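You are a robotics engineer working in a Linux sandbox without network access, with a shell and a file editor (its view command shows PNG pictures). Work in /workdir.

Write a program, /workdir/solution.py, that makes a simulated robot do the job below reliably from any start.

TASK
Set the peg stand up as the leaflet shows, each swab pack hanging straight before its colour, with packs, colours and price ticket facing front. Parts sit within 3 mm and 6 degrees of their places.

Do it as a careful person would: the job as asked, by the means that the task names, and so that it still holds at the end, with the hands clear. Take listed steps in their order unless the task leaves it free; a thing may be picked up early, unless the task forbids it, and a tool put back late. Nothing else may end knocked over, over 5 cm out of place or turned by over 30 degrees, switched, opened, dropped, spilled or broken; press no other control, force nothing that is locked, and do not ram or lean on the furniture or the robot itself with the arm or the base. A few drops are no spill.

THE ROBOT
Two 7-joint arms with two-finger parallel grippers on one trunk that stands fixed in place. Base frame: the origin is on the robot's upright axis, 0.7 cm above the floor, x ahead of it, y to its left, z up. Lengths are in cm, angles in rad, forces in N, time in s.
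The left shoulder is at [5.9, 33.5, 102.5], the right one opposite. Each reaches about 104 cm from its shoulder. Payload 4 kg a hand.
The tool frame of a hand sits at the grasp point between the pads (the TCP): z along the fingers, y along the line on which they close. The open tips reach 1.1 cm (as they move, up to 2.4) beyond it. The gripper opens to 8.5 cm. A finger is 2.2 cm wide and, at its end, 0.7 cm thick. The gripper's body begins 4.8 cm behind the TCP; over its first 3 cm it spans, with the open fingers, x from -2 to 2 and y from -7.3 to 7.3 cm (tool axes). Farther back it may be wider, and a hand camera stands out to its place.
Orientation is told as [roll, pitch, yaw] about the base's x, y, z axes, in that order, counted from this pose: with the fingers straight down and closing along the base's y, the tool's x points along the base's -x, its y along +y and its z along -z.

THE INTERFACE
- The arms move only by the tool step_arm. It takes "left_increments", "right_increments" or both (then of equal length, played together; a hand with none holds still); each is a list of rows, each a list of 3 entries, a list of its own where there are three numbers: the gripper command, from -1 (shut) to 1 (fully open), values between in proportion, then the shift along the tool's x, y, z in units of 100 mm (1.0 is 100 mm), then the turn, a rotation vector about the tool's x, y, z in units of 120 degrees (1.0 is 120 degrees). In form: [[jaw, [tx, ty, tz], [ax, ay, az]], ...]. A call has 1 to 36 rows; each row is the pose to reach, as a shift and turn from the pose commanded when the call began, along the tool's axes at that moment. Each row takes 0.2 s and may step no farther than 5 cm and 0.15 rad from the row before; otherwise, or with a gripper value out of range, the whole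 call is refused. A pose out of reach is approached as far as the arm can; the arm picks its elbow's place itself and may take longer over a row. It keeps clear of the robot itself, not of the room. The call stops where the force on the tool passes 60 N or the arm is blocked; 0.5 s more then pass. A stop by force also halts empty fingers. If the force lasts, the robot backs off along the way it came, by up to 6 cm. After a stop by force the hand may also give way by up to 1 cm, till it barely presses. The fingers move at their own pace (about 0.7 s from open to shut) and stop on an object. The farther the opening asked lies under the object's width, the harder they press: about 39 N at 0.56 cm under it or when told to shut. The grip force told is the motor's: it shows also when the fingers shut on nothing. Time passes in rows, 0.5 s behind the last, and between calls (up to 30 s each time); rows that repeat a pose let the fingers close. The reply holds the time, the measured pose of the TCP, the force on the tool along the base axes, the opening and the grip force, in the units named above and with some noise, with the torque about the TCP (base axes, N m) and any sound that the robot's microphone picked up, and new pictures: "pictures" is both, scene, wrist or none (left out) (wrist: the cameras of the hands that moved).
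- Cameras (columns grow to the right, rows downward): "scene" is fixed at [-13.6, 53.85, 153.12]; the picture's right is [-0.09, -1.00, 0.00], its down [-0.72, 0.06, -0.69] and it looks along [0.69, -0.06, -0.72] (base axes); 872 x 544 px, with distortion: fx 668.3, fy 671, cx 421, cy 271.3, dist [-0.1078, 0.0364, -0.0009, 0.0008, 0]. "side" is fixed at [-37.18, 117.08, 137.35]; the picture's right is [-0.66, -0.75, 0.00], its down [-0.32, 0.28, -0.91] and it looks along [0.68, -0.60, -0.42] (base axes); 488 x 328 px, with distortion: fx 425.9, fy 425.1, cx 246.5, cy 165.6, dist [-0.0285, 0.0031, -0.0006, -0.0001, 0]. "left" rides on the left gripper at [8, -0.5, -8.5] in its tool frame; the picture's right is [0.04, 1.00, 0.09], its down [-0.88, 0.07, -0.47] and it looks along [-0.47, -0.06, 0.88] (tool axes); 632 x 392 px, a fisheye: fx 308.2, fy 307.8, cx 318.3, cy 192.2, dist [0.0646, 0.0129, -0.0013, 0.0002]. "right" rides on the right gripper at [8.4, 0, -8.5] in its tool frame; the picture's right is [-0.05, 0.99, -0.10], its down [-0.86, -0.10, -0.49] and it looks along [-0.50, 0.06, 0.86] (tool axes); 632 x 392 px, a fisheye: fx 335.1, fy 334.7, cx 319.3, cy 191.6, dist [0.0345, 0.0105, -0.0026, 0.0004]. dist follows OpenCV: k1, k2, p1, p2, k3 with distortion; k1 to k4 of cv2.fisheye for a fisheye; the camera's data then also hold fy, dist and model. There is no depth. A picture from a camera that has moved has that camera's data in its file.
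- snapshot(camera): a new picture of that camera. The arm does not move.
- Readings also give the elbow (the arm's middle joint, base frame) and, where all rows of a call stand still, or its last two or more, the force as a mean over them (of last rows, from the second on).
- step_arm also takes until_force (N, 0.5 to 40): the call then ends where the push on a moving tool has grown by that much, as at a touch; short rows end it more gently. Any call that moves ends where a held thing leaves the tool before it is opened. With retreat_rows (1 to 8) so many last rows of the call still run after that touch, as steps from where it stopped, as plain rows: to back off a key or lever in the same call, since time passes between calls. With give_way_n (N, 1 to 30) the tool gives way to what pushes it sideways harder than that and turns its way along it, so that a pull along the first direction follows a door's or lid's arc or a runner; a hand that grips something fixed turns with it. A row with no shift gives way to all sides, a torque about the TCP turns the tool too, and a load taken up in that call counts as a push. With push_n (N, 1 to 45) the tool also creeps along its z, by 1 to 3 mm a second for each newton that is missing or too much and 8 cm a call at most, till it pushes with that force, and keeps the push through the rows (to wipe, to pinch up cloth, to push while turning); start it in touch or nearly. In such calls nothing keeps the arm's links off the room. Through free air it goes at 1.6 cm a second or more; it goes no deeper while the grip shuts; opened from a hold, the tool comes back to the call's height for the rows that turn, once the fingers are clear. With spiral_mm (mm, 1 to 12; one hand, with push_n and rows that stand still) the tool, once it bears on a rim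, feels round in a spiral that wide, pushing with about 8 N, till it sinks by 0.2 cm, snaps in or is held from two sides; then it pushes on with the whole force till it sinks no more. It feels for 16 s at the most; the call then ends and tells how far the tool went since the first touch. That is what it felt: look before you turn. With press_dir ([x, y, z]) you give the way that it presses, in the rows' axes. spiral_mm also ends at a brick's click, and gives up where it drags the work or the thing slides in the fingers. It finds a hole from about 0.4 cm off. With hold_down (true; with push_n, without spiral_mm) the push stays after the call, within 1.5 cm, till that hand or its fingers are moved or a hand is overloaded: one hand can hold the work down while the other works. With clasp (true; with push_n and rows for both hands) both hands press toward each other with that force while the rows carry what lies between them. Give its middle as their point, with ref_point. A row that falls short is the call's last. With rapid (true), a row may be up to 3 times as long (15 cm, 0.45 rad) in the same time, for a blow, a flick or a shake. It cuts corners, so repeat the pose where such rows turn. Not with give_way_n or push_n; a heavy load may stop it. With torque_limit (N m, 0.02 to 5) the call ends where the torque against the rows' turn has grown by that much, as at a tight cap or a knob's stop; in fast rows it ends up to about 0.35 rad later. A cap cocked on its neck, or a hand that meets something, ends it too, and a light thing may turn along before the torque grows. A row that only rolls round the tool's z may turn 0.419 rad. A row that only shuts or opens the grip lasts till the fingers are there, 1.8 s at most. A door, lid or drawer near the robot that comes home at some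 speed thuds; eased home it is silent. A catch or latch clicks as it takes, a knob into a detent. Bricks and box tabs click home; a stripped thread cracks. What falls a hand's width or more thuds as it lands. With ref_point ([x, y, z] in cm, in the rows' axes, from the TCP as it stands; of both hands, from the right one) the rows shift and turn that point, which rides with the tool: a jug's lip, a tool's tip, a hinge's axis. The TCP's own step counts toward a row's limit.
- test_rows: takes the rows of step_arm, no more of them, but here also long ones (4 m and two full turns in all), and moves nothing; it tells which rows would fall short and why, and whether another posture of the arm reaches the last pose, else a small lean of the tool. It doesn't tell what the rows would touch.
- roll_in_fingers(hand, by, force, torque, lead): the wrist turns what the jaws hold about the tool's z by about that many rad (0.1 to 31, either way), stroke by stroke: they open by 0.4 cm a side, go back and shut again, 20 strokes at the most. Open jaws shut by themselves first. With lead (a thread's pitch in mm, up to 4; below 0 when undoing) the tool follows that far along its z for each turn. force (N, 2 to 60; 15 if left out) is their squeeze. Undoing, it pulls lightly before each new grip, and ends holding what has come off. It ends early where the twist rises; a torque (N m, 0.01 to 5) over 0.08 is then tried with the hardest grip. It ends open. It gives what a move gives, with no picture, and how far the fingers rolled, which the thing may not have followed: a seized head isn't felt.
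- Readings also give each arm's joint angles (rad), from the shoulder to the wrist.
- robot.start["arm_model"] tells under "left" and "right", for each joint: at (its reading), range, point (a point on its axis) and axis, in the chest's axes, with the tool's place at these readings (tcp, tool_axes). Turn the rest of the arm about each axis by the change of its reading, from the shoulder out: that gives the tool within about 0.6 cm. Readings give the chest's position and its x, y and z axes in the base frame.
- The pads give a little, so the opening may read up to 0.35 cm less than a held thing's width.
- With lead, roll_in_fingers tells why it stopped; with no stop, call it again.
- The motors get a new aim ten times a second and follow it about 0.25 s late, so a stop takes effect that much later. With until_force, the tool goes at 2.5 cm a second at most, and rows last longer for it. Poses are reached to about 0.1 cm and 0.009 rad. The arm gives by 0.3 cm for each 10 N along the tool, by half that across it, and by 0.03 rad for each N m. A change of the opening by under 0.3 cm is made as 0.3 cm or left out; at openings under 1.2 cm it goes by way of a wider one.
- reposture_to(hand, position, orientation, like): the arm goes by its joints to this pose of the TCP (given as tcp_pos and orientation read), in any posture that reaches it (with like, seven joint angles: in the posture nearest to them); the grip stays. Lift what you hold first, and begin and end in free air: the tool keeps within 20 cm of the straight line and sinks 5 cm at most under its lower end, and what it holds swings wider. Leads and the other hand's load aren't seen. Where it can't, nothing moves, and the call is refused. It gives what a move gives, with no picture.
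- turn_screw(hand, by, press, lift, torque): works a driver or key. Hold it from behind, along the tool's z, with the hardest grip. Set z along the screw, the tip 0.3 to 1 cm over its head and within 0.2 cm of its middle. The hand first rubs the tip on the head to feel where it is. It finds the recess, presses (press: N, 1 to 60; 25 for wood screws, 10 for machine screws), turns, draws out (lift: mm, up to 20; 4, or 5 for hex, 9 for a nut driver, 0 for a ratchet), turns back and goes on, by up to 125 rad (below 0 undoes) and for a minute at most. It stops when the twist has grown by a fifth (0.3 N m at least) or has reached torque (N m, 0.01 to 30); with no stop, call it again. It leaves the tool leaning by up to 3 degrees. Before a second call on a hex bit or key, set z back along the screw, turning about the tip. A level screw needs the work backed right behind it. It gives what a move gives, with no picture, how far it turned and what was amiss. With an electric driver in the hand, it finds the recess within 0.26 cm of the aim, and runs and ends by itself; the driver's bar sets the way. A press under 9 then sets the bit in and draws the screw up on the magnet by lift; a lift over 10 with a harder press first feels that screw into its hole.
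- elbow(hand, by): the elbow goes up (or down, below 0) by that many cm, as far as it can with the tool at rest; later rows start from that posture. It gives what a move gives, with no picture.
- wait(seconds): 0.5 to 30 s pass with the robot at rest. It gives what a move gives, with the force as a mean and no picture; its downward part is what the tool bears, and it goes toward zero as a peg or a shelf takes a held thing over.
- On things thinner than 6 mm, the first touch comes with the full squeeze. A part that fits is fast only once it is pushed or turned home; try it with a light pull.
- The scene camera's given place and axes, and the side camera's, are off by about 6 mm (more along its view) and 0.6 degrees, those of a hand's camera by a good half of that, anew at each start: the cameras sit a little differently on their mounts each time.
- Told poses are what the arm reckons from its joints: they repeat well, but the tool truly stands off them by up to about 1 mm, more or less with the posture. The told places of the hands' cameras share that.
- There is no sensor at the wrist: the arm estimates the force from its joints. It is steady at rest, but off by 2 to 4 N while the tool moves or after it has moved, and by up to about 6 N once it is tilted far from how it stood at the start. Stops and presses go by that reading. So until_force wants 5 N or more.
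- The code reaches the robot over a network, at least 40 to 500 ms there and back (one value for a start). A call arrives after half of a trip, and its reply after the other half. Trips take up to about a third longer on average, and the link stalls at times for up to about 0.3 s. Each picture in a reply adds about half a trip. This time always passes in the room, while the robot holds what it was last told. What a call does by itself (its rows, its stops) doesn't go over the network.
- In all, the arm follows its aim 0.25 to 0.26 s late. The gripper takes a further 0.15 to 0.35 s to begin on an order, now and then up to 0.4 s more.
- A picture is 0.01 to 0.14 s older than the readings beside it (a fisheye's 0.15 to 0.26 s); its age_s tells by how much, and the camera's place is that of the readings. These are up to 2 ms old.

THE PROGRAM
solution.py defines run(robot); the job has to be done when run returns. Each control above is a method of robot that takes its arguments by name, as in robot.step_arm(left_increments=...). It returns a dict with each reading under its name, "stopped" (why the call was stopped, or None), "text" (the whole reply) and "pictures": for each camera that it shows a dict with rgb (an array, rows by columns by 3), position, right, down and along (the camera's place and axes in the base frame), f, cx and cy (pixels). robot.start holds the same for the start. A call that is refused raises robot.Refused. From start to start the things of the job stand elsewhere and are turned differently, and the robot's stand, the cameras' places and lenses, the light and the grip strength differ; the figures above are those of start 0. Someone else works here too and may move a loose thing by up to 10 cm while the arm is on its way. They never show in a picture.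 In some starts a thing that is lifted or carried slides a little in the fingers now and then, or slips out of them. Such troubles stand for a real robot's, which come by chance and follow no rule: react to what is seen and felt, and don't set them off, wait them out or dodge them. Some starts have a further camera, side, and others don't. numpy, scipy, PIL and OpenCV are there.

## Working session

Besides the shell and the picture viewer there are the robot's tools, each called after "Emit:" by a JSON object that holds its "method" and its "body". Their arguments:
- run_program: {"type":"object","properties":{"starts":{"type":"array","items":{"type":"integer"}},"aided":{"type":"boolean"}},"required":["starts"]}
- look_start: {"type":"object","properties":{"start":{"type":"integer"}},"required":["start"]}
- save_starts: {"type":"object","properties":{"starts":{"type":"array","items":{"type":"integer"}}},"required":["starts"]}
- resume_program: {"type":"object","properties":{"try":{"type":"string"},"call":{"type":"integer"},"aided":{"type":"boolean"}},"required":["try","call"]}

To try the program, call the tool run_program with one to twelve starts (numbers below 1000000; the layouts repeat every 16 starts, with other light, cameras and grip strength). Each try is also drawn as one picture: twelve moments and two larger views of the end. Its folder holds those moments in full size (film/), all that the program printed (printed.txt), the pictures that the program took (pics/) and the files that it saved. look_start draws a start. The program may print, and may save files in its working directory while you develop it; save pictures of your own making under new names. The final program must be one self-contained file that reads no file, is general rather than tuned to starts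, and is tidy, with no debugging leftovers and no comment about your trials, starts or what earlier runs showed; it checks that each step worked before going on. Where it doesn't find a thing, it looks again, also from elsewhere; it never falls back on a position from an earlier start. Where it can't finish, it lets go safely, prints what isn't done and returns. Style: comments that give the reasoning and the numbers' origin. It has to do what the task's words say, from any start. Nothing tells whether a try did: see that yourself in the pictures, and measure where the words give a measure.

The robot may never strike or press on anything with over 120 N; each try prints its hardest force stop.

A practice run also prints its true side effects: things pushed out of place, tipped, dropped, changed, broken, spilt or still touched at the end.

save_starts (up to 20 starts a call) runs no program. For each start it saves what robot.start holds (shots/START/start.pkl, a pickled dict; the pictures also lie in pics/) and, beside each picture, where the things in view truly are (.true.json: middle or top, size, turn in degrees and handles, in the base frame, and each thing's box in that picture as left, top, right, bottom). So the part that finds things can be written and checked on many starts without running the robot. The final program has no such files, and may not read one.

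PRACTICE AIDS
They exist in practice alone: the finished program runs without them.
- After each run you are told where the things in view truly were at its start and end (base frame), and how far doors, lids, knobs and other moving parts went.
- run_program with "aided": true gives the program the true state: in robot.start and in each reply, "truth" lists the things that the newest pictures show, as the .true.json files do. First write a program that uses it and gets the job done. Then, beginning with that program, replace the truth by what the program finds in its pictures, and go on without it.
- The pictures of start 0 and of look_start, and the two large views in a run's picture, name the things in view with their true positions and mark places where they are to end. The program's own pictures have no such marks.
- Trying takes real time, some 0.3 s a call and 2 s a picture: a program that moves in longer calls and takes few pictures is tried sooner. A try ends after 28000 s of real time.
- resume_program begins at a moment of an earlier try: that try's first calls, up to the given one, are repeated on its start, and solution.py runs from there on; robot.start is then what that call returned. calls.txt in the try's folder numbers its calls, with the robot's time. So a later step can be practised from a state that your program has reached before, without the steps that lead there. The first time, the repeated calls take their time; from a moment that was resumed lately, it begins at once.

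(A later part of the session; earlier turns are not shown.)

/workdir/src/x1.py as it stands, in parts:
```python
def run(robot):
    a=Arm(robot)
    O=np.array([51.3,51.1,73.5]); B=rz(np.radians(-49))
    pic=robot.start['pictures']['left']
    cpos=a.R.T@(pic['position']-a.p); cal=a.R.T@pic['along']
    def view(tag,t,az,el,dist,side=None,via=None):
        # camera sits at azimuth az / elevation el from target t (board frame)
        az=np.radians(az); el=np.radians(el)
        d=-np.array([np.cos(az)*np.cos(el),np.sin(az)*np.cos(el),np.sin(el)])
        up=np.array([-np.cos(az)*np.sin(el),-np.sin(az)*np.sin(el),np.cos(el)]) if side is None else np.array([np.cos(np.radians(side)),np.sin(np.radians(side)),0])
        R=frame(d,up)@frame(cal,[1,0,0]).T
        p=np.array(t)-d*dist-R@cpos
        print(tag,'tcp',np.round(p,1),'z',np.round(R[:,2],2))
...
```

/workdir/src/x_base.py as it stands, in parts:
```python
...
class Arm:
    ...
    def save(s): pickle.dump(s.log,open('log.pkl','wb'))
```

View /workdir/tmp/a.jpg

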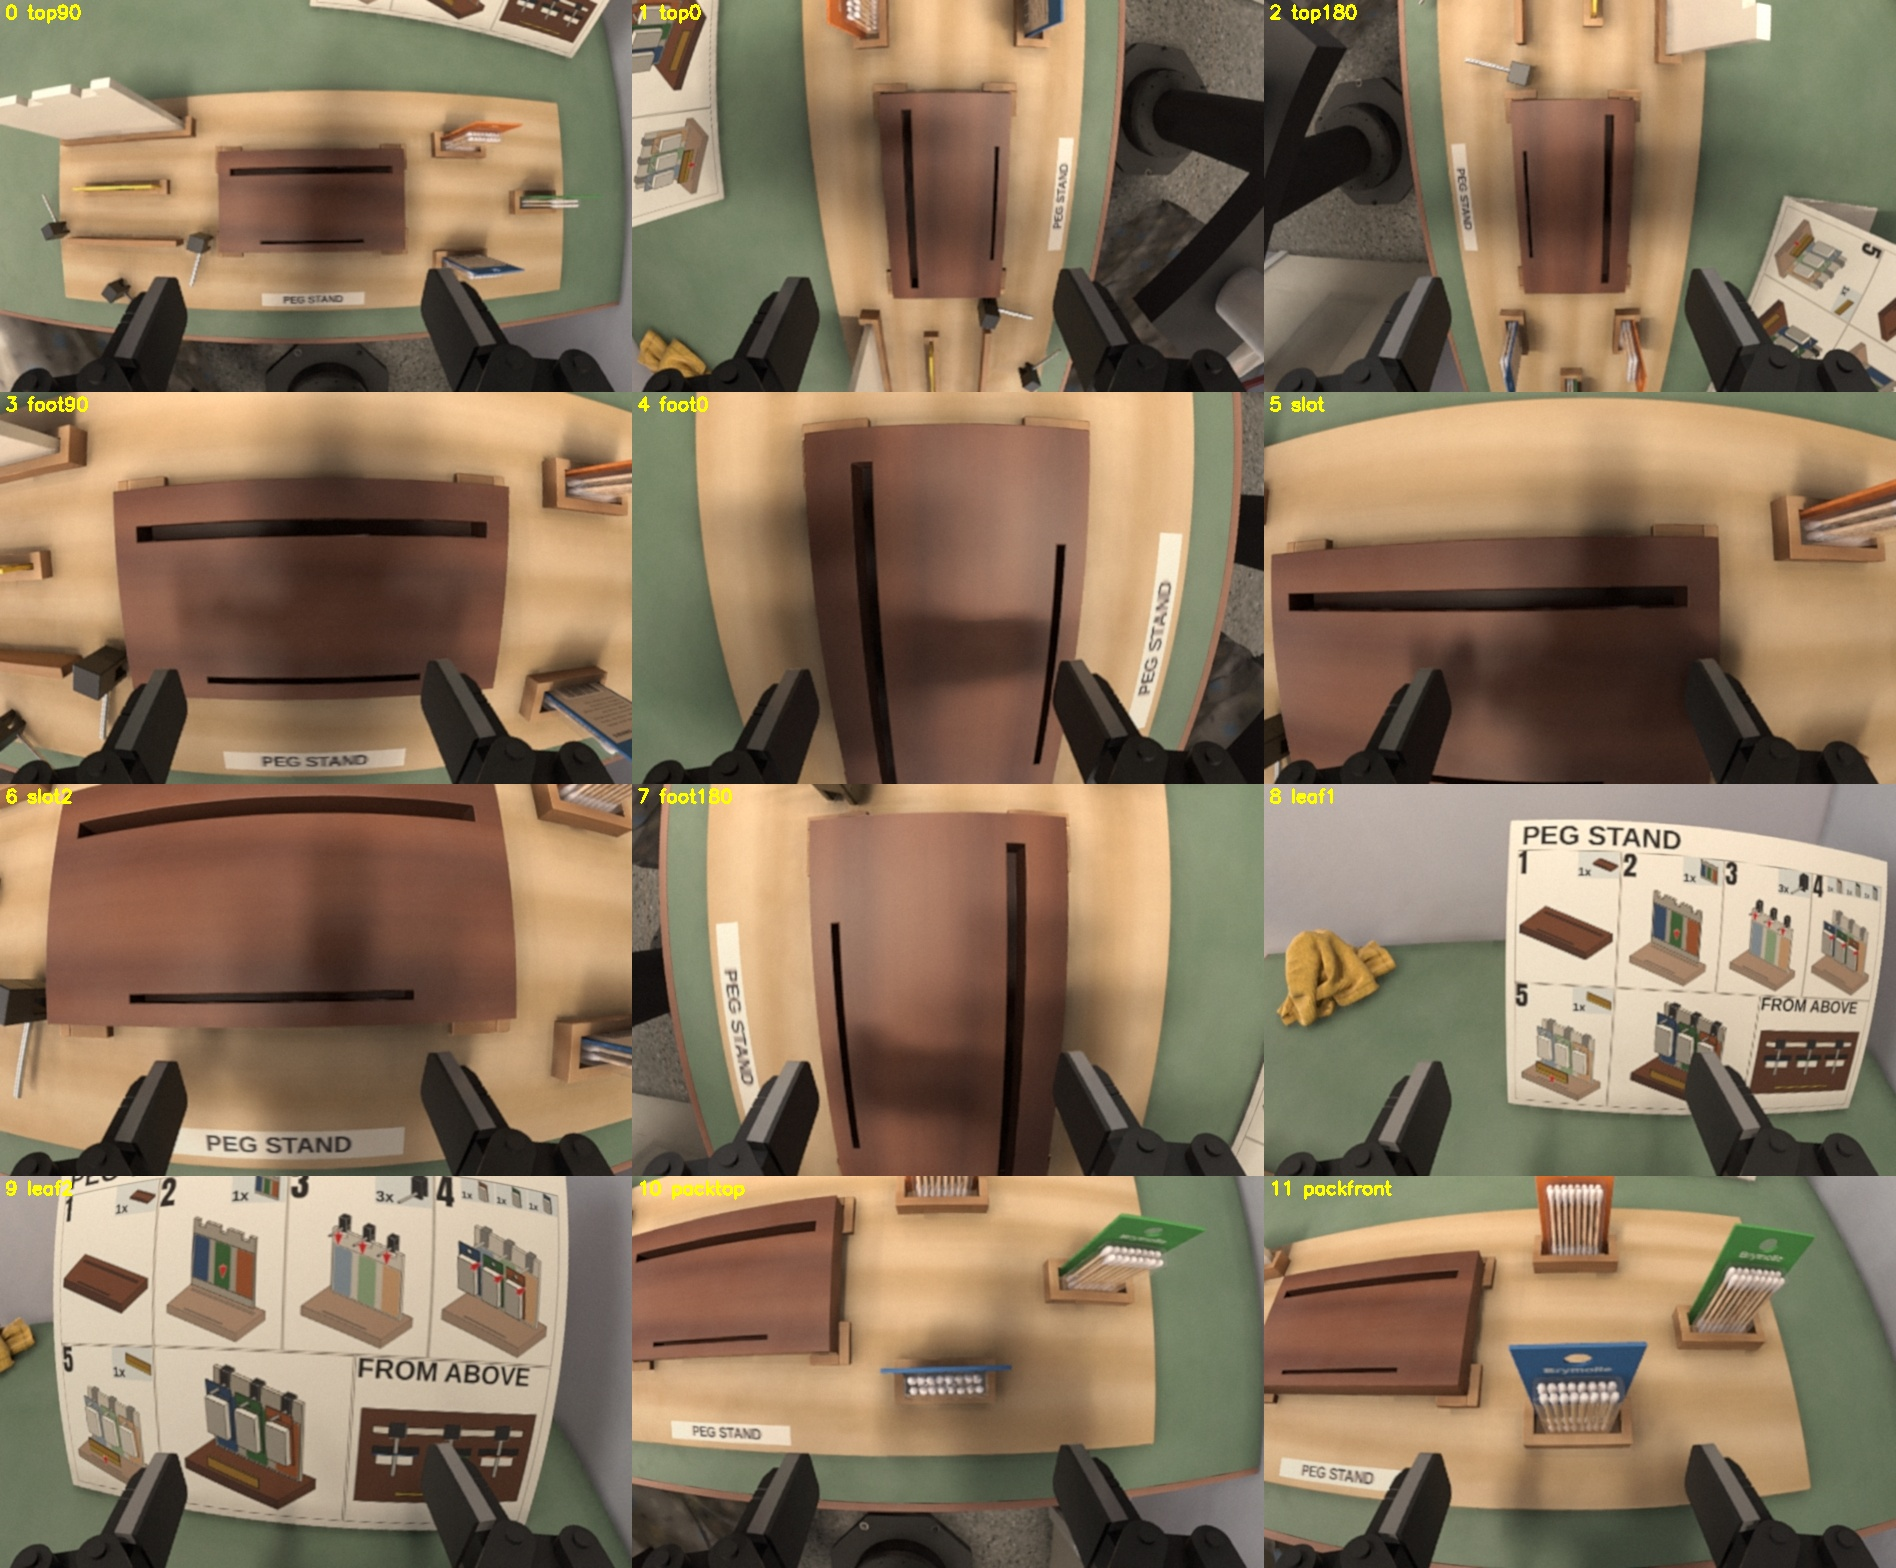

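View /workdir/tmp/b.jpg

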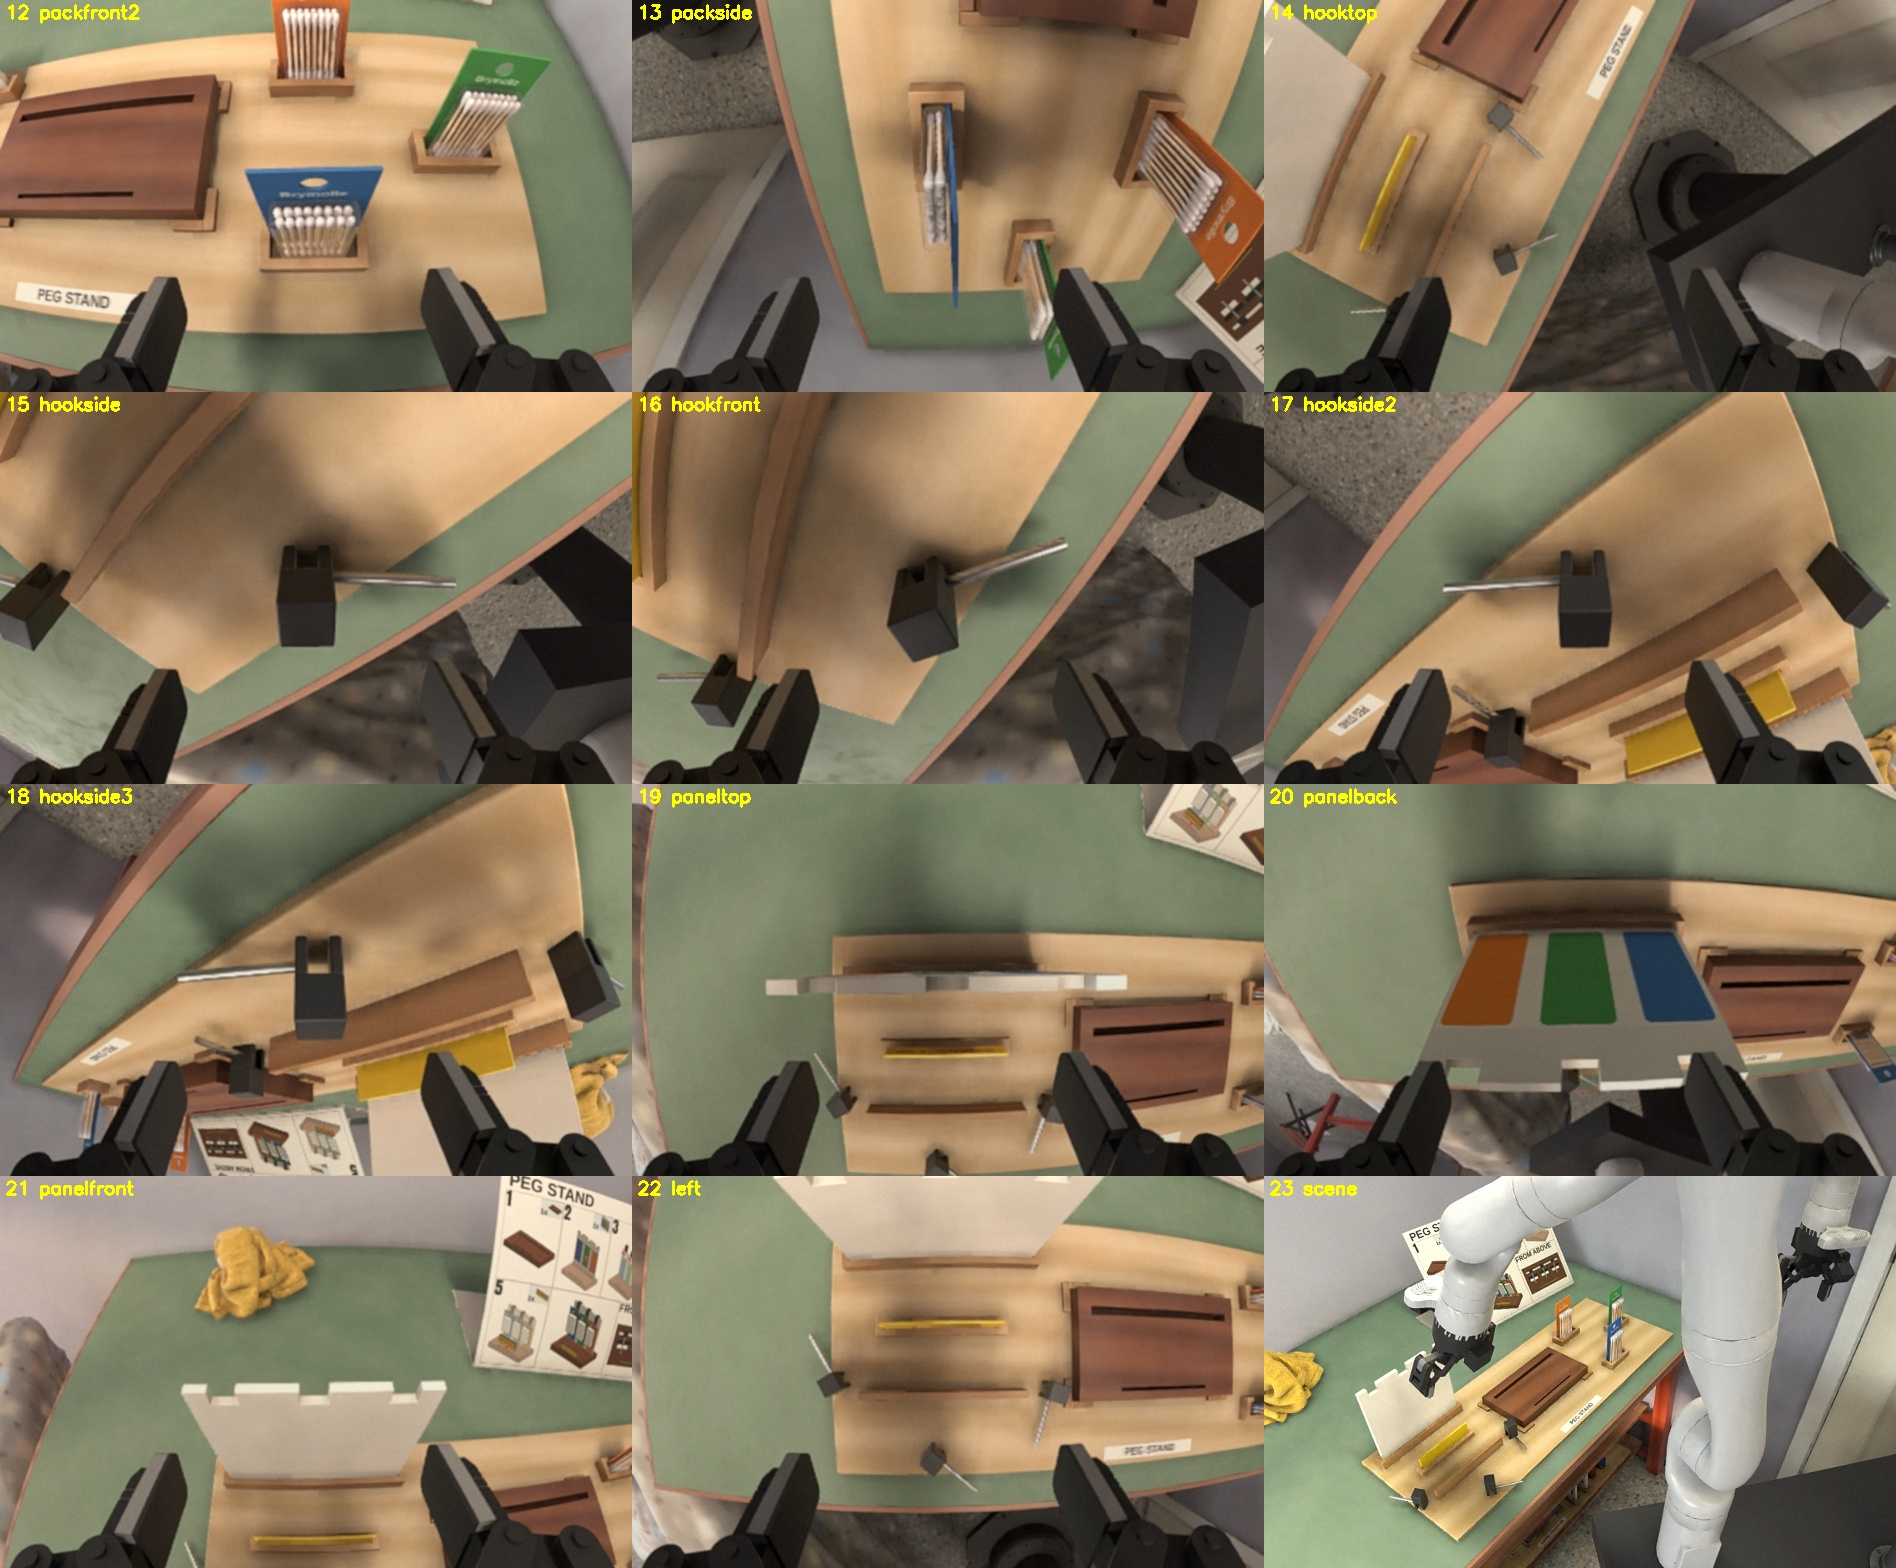

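```bash
cd /workdir; cat > tmp/meas.py <<'E'
import numpy as np, cv2, pickle
from scipy.spatial.transform import Rotation as Rot
from scipy.optimize import least_squares
def rv(v): return cv2.Rodrigues(np.asarray(v,float))[0]
def pose(p=(0,0,0),R=np.eye(3)):
    T=np.eye(4);T[:3,:3]=R;T[:3,3]=p;return T
def p6(x): return pose(x[:3],rv(x[3:6]))
def ap(T,P): return P@T[:3,:3].T+T[:3,3]
inv=np.linalg.inv
class View:
    def __init__(s,e):
        p=e['pic']; s.p=p; s.rgb=p['rgb']; s.img=cv2.GaussianBlur(s.rgb.astype(np.float32),(0,0),.6)
        u,_,v=np.linalg.svd(np.c_[p['right'],p['down'],p['along']]); s.told=pose(p['position'],u@v); s.tool=pose(e['p'],e['R']); s.w=e['w']
    def cam(s,m): return s.told@p6(m)
    def proj(s,P,m):
        Q=ap(inv(s.cam(m)),P); r=np.hypot(Q[...,0],Q[...,1])+1e-9; t=np.arctan2(r,Q[...,2]); k=s.p['dist']
        d=t*(1+k[0]*t**2+k[1]*t**4+k[2]*t**6+k[3]*t**8)/r
        return np.stack([s.p['cx']+s.p['f']*d*Q[...,0],s.p['cy']+s.p['fy']*d*Q[...,1]],-1)
    def ray(s,px,m):
        px=np.asarray(px,float); x=(px[...,0]-s.p['cx'])/s.p['f']; y=(px[...,1]-s.p['cy'])/s.p['fy']; d=np.hypot(x,y)+1e-9; t=d.copy(); k=s.p['dist']
        for i in range(20): t=d/(1+k[0]*t**2+k[1]*t**4+k[2]*t**6+k[3]*t**8)
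        return np.stack([x/d*np.sin(t),y/d*np.sin(t),np.cos(t)],-1)@s.cam(m)[:3,:3].T
    def samp(s,px,img=None):
        sh=px.shape[:-1]; q=px.reshape(sh[0],-1,2).astype(np.float32)
        return cv2.remap(s.img if img is None else img,q[...,0],q[...,1],cv2.INTER_CUBIC).reshape(*sh,3)
    def free(s,px):
        u,v=px[...,0],px[...,1]
        return (u>5)&(u<626)&(v>5)&(v<386)&~((v>262)&(((u<195)&(u>135-(v-262)*1.2))|((u>415)&(u<465+(v-262)*1.4))))
    def ortho(s,m,T,xr,yr,k):
        X,Y=np.meshgrid(np.arange(xr[0],xr[1],1/k),np.arange(yr[1],yr[0],-1/k))
        return s.samp(s.proj(ap(T,np.stack([X,Y,0*X],-1)),m),s.rgb)
def rect(x0,x1,y0,y1,z):
    c=[(x0,y0,z),(x1,y0,z),(x1,y1,z),(x0,y1,z)]; return [(c[i],c[(i+1)%4]) for i in range(4)]
def fit(fn,x0,views,reach=(8,5,3,2,2),n=14,prior=None,thr=3):
    x=np.array(x0,float); u=(np.arange(n)+1)/(n+1)
    def pts(x,i):
        S,m=fn(x,i); S=np.array(S,float); return (S[:,:1]+(S[:,1:]-S[:,:1])*u[None,:,None]).reshape(-1,3),np.repeat(S[:,1]-S[:,0],n,0),m
    for r in reach:
        obs=[]
        for i,v in enumerate(views):
            P,D,m=pts(x,i); a=v.proj(P,m); t=v.proj(P+D*1e-3,m)-a; t/=np.linalg.norm(t,axis=1)[:,None]; nn=t[:,::-1]*[1,-1]
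            o=np.arange(-r-.5,r+.51,.25)
            pr=sum(v.samp(a[:,None]+nn[:,None]*o[None,:,None]+t[:,None]*k) for k in(-1,0,1))/3
            g=np.linalg.norm(pr[:,4:]-pr[:,:-4],axis=2); o=o[2:-2]; j=g.argmax(1); ok=v.free(a)&(j>0)&(j<len(o)-1)&(g.max(1)>thr)
            j=j.clip(1,len(o)-2); k=np.arange(len(j)); d=o[j]+.125*(g[k,j-1]-g[k,j+1])/(g[k,j-1]-2*g[k,j]+g[k,j+1]-1e-9)
            obs.append((ok,(a+nn*d[:,None])[ok],nn[ok]))
        def res(x):
            out=[]
            for i,(v,(ok,q,nn)) in enumerate(zip(views,obs)):
                P,D,m=pts(x,i); out.append(((v.proj(P[ok],m)-q)*nn).sum(1))
            if prior is not None: out.append((x-x0)/prior*.3)
            return np.concatenate(out)
        s=least_squares(res,x,loss='cauchy',f_scale=max(.4,r/6)); x=s.x
    print('n',len(s.fun),'med',np.median(abs(s.fun)).round(3)); return x
def draw(v,S,m,box=None,k=4):
    im=cv2.resize(v.rgb[:,:,::-1],None,fx=k,fy=k,interpolation=cv2.INTER_CUBIC); im=(255*(im/255.)**.7).astype(np.uint8); A=[]
    for a,b in np.array(S,float):
        q=(v.proj(np.linspace(a,b,20),m)+.5)*k-.5; A.append(q); cv2.polylines(im,[np.int32(q*16)],False,(0,255,0),1,cv2.LINE_AA,4)
    if box:
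        c=np.vstack(A); c=((c.min(0)+c.max(0))/2); return cv2.getRectSubPix(im,box,tuple(np.round(c)))
    return im
np.set_printoptions(precision=3,suppress=True,linewidth=160)
E
cat > tmp/m1.py <<'E'
from meas import *
L=pickle.load(open('../runs/004_start4/log.pkl','rb')); V=[View(e) for e in L[:23]]
def fn(x,i):
    B=pose(x[6:9],rv([0,0,x[9]]))
    S=rect(-x[10],x[10],-x[11],x[11],2.6)+rect(-x[12],x[12],x[13]-x[14],x[13]+x[14],2.6)+rect(-x[15],x[15],x[16]-x[17],x[16]+x[17],2.6)
    return ap(B,np.array(S)),x[:6]
x0=[0,0,0,0,0,0,51.3,51.1,73.5,np.radians(-49),11,6,9.6,3.5,.5,6.1,-4.8,.25]
vs=[V[i] for i in (0,1,2,3,4,5,6,7,10,11,22)]
x=fit(fn,x0,vs[:3],reach=(6,4,3),prior=np.array([.3]*3+[.01]*3+[.1]*3+[.01]+[.1]*8)*.1); print(x)
x=fit(fn,x,vs,reach=(6,4,3,2,2,1.5)); print(x)
np.save('cal4.npy',x)
cv2.imwrite('a.jpg',np.vstack([np.hstack([draw(V[i],*fn(x,0),k=1.5) for i in r]) for r in((1,3),(6,7))]))
E
cd tmp; python3 m1.py
```

```text
n 487 med 0.188
[-0.087 -0.018  0.513 -0.001  0.007 -0.001 51.183 51.09  73.514 -0.861 11.007  6.041  9.534  3.488  0.43   6.037 -5.014 -0.   ]
n 1535 med 0.269
[-0.09  -0.186  0.61  -0.006  0.007 -0.007 51.217 51.022 73.491 -0.855 10.999  6.006  9.541  3.496  0.439  6.052 -4.99   0.   ]
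```

View /workdir/tmp/a.jpg

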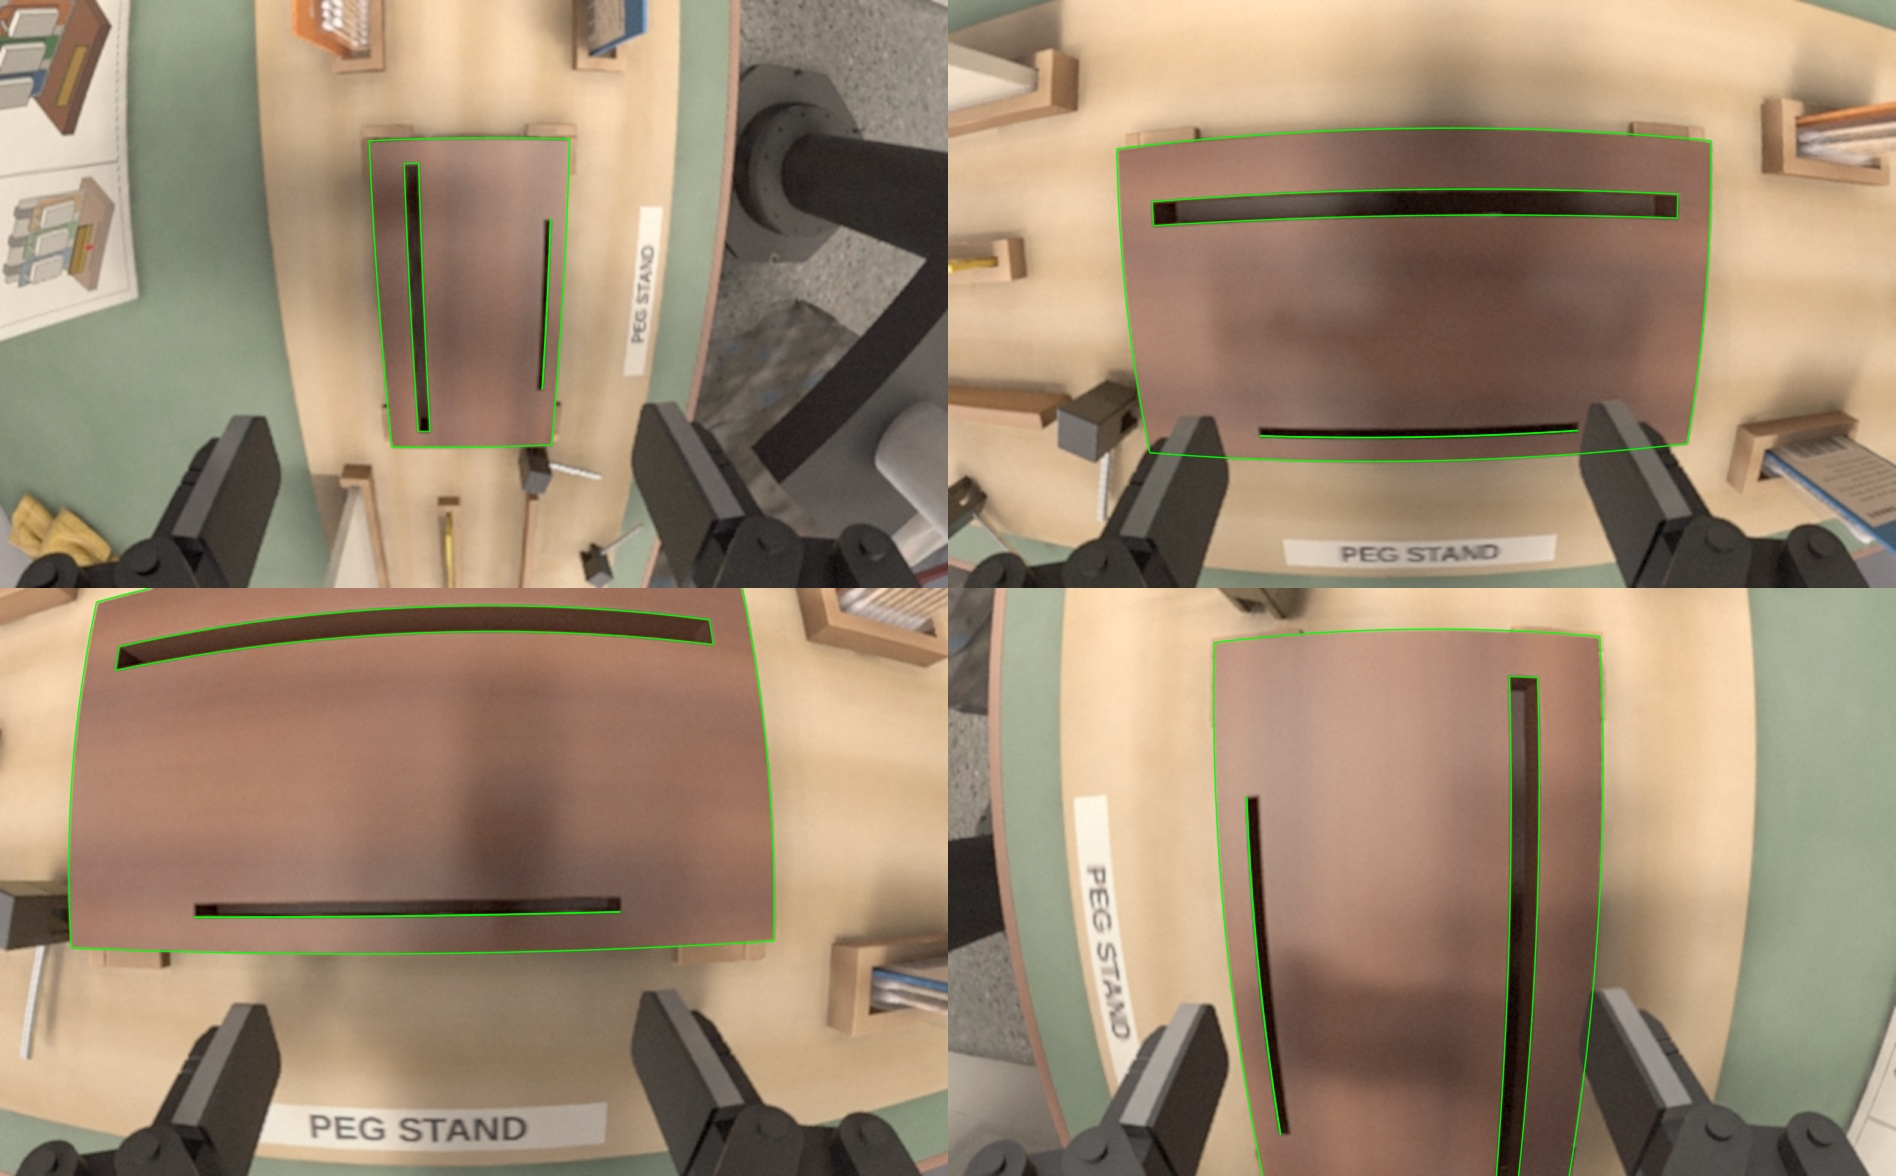

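```bash
cd /workdir/tmp; cat > m2.py <<'E'
from meas import *
L=pickle.load(open('../runs/004_start4/log.pkl','rb')); V=[View(e) for e in L[:23]]
c=np.load('cal4.npy'); m=c[:6]; B=pose(c[6:9],rv([0,0,c[9]]))
def grid(im,xr,yr,k,step=1):
    im=np.ascontiguousarray((255*(im[:,:,::-1]/255.)**.65).astype(np.uint8))
    for x in np.arange(np.ceil(xr[0]/step)*step,xr[1],step):
        cv2.putText(im,'%g'%x,(int((x-xr[0])*k)-6,12),0,.4,(255,0,0),1)
        for y in np.arange(np.ceil(yr[0]/step)*step,yr[1],step):
            cv2.drawMarker(im,(int(round((x-xr[0])*k)),int(round((yr[1]-y)*k))),(0,255,0),cv2.MARKER_CROSS,5)
    for y in np.arange(np.ceil(yr[0]/step)*step,yr[1],step): cv2.putText(im,'%g'%y,(0,int((yr[1]-y)*k)+4),0,.4,(255,0,0),1)
    return im
def O(i,T,xr,yr,k,step=1): return grid(V[i].ortho(m,T,xr,yr,k),xr,yr,k,step)
if __name__=='__main__':
    H=pose([25.5-.04,60.7+2.5,73.5],rv([0,0,np.radians(1)]))
    def fn(x,i):
        T=H@pose(x[:3],rv([0,0,x[3]])); w,d,h,g,sd=x[4:9]; s=[1,1,-1,-1][i]
        S=rect(-w,w,-d,d,h)+[((s*w,y,0),(s*w,y,h)) for y in(-d,d)]+[((s*w,y,0),(s*w,y,sd)) for y in(-g,g)]+[((s*w,-g,sd),(s*w,g,sd)),((s*w,g,0),(s*w,d,0)),((s*w,-g,0),(s*w,-d,0))]
        mm=m.copy(); mm[:2]+=x[9+2*i:11+2*i]
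        return ap(T,np.array(S)),mm
    vs=[V[i] for i in(15,16,17,18)]
    x=fit(fn,[0,0,0,0,1,.95,3.8,.46,1.6]+[0]*8,vs,reach=(5,4,3,2),n=8,prior=np.array([1,1,.1,1,.01,.1,.01,.1,.3]+[.05]*8)); print(x)
    T=H@pose(x[:3],rv([0,0,x[3]]))
    YZ=np.array([[0,0,1],[1,0,0],[0,1,0.]])
    ims=[]
    for j,i in ((3,18),(0,15)):
        m0=m.copy(); m[:2]+=x[9+2*j:11+2*j]
        ims.append(np.hstack([O(i,T@pose([(1,0,0,-1)[j],0,0],YZ),(-2,2),(-.5,4.5),100,.5),O(i,T@pose([0,0,0],YZ),(-6.5,0),(-.5,4.5),100,.5)])); m[:]=m0
        ims[-1]=np.hstack([ims[-1],draw(V[i],*fn(x,j),box=(500,500))])
    cv2.imwrite('a.jpg',np.vstack(ims))
    XZ=np.array([[1,0,0],[0,0,-1],[0,1,0.]])
    a=np.hstack([O(12,B@pose([19.05,-8.2+.64,0],XZ),(-4,4),(0,12),60),O(10,B@pose([19.05,-8.2,8.]),(-4,4),(-6,6),60),O(12,B@pose([19.05,-8.2-.8,0],XZ),(-4,4),(0,12),60),O(10,B@pose([19.05,-8.2,11.2]),(-4,4),(-6,6),60)])
    b=np.vstack([O(21,B@pose([-25,9.05,0],XZ),(-12,12),(16,20),80),O(19,B@pose([-25,9.45,19]),(-12,12),(-1.5,1.5),80)])
    cv2.imwrite('b.jpg',np.vstack([a,b]))
E
python3 m2.py
```

```text
n 349 med 0.24
[ 0.085 -0.058  0.091 -0.004  0.944  0.921  3.771  0.401  1.706  0.018 -0.074 -0.046 -0.052 -0.059  0.047 -0.061  0.009]
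```

View /workdir/tmp/a.jpg

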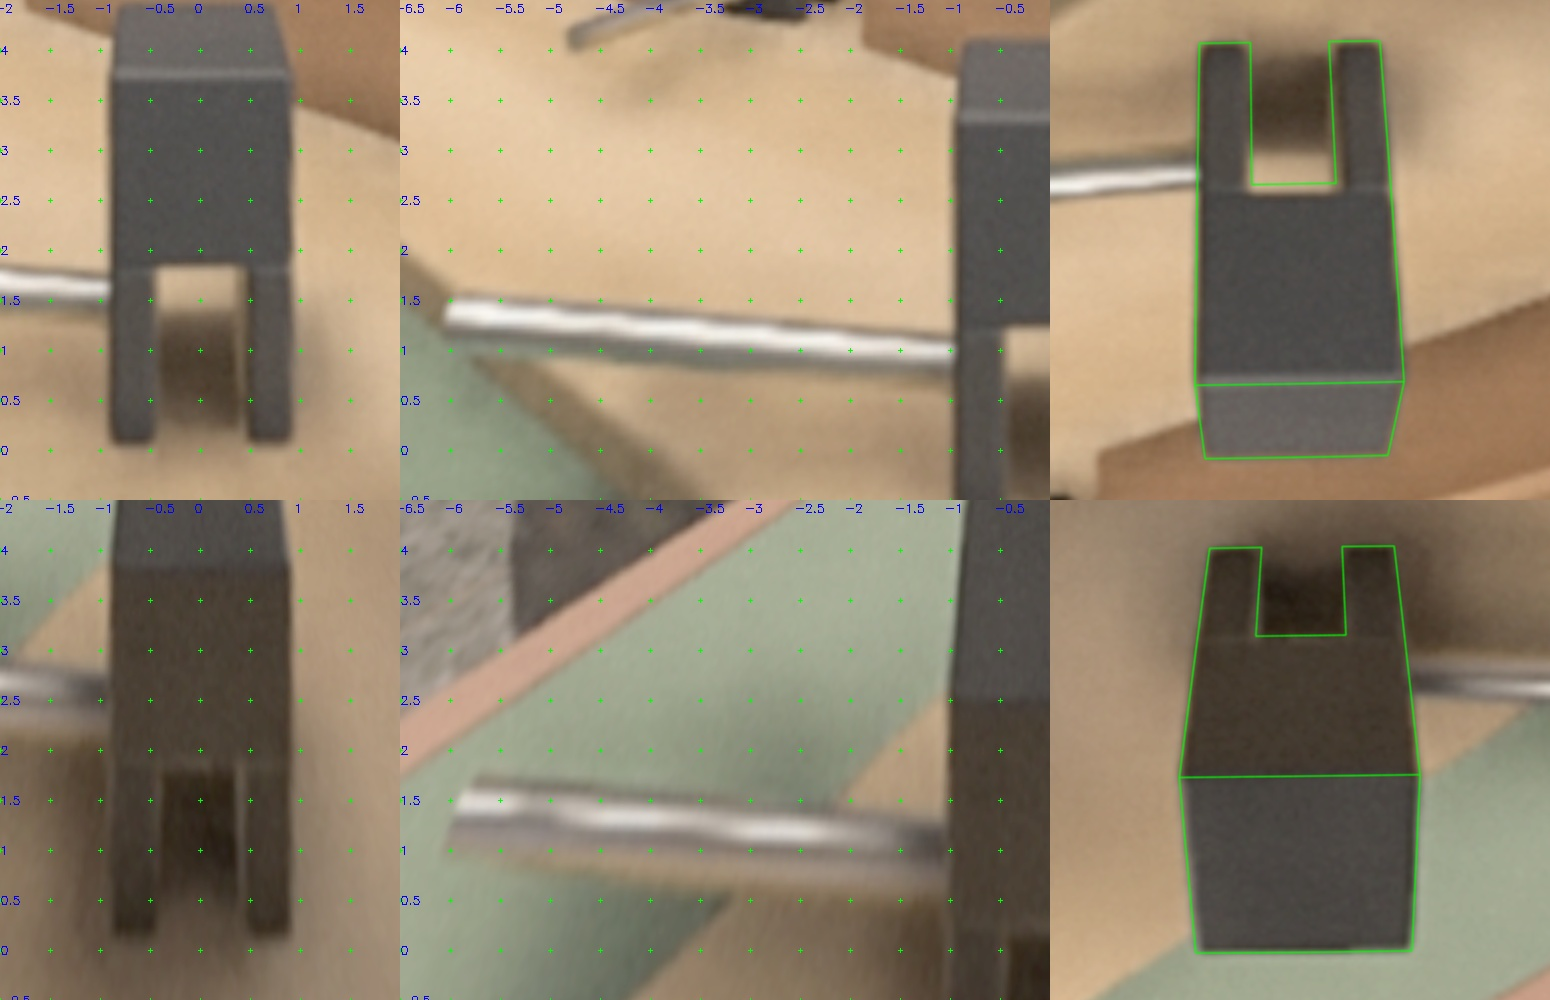

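View /workdir/tmp/b.jpg

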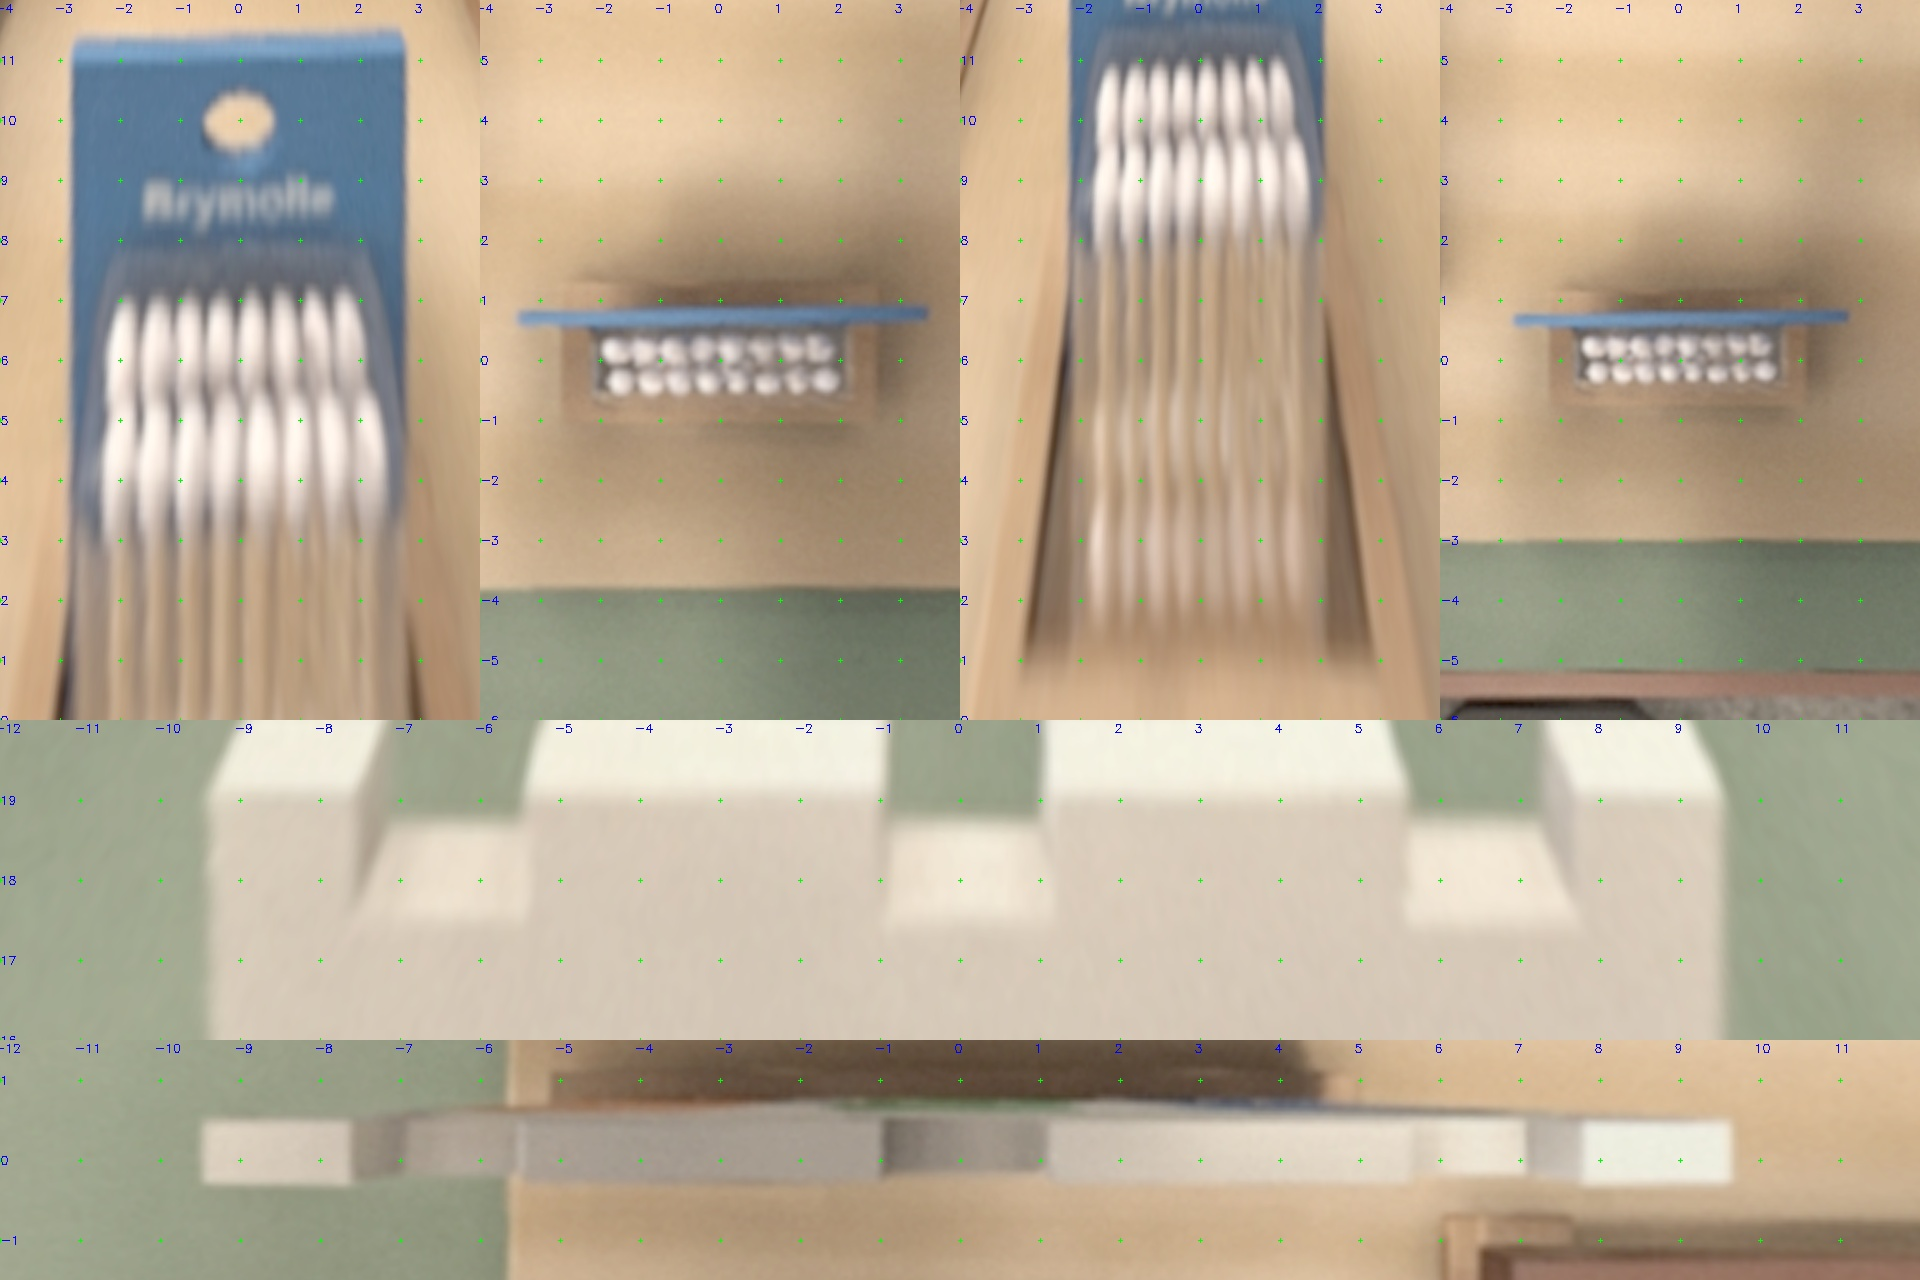

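```bash
cd /workdir/tmp; cat > m3.py <<'E'
from m2 import *
ims=[]
for i,c4 in ((9,[(361,232),(536,238),(521,327),(357,327)]),(8,[(503,247),(596,252),(582,308),(489,311)])):
    v=V[i]; d=v.ray(np.array(c4,float),m)@v.cam(m)[:3,:3]
    ok,r,t=cv2.solvePnP(np.array([(-11,6,0),(11,6,0),(11,-6,0),(-11,-6,0.)]),d[:,:2]/d[:,2:],np.eye(3),None,flags=cv2.SOLVEPNP_IPPE)
    T0=v.cam(m)@pose(t.ravel(),rv(r.ravel()))
    fn=lambda x,i:(ap(T0@p6(x),np.array(rect(-11,11,-6,6,0))),m)
    x=fit(fn,np.zeros(6),[v],reach=(5,3,2),n=30); print(x,t.ravel())
    ims.append(O(i,T0@p6(x),(-12,12),(-7,7),40))
a=np.hstack(ims)
b=np.hstack([O(22,B@pose([0,0,1.5]),(-40,-8),(-16,16),30,2),O(0,B@pose([0,0,1.5]),(8,40),(-16,16),30,2)])
cv2.imwrite('a.jpg',np.vstack([a,b]))
E
python3 m3.py
```

```text
n 92 med 0.061
[-0.308  0.252  0.44   0.102  0.053 -0.022] [16.592 10.382 38.13 ]
n 86 med 0.084
[-0.62   0.769  0.83   0.006  0.073  0.002] [43.61  15.282 52.782]
```

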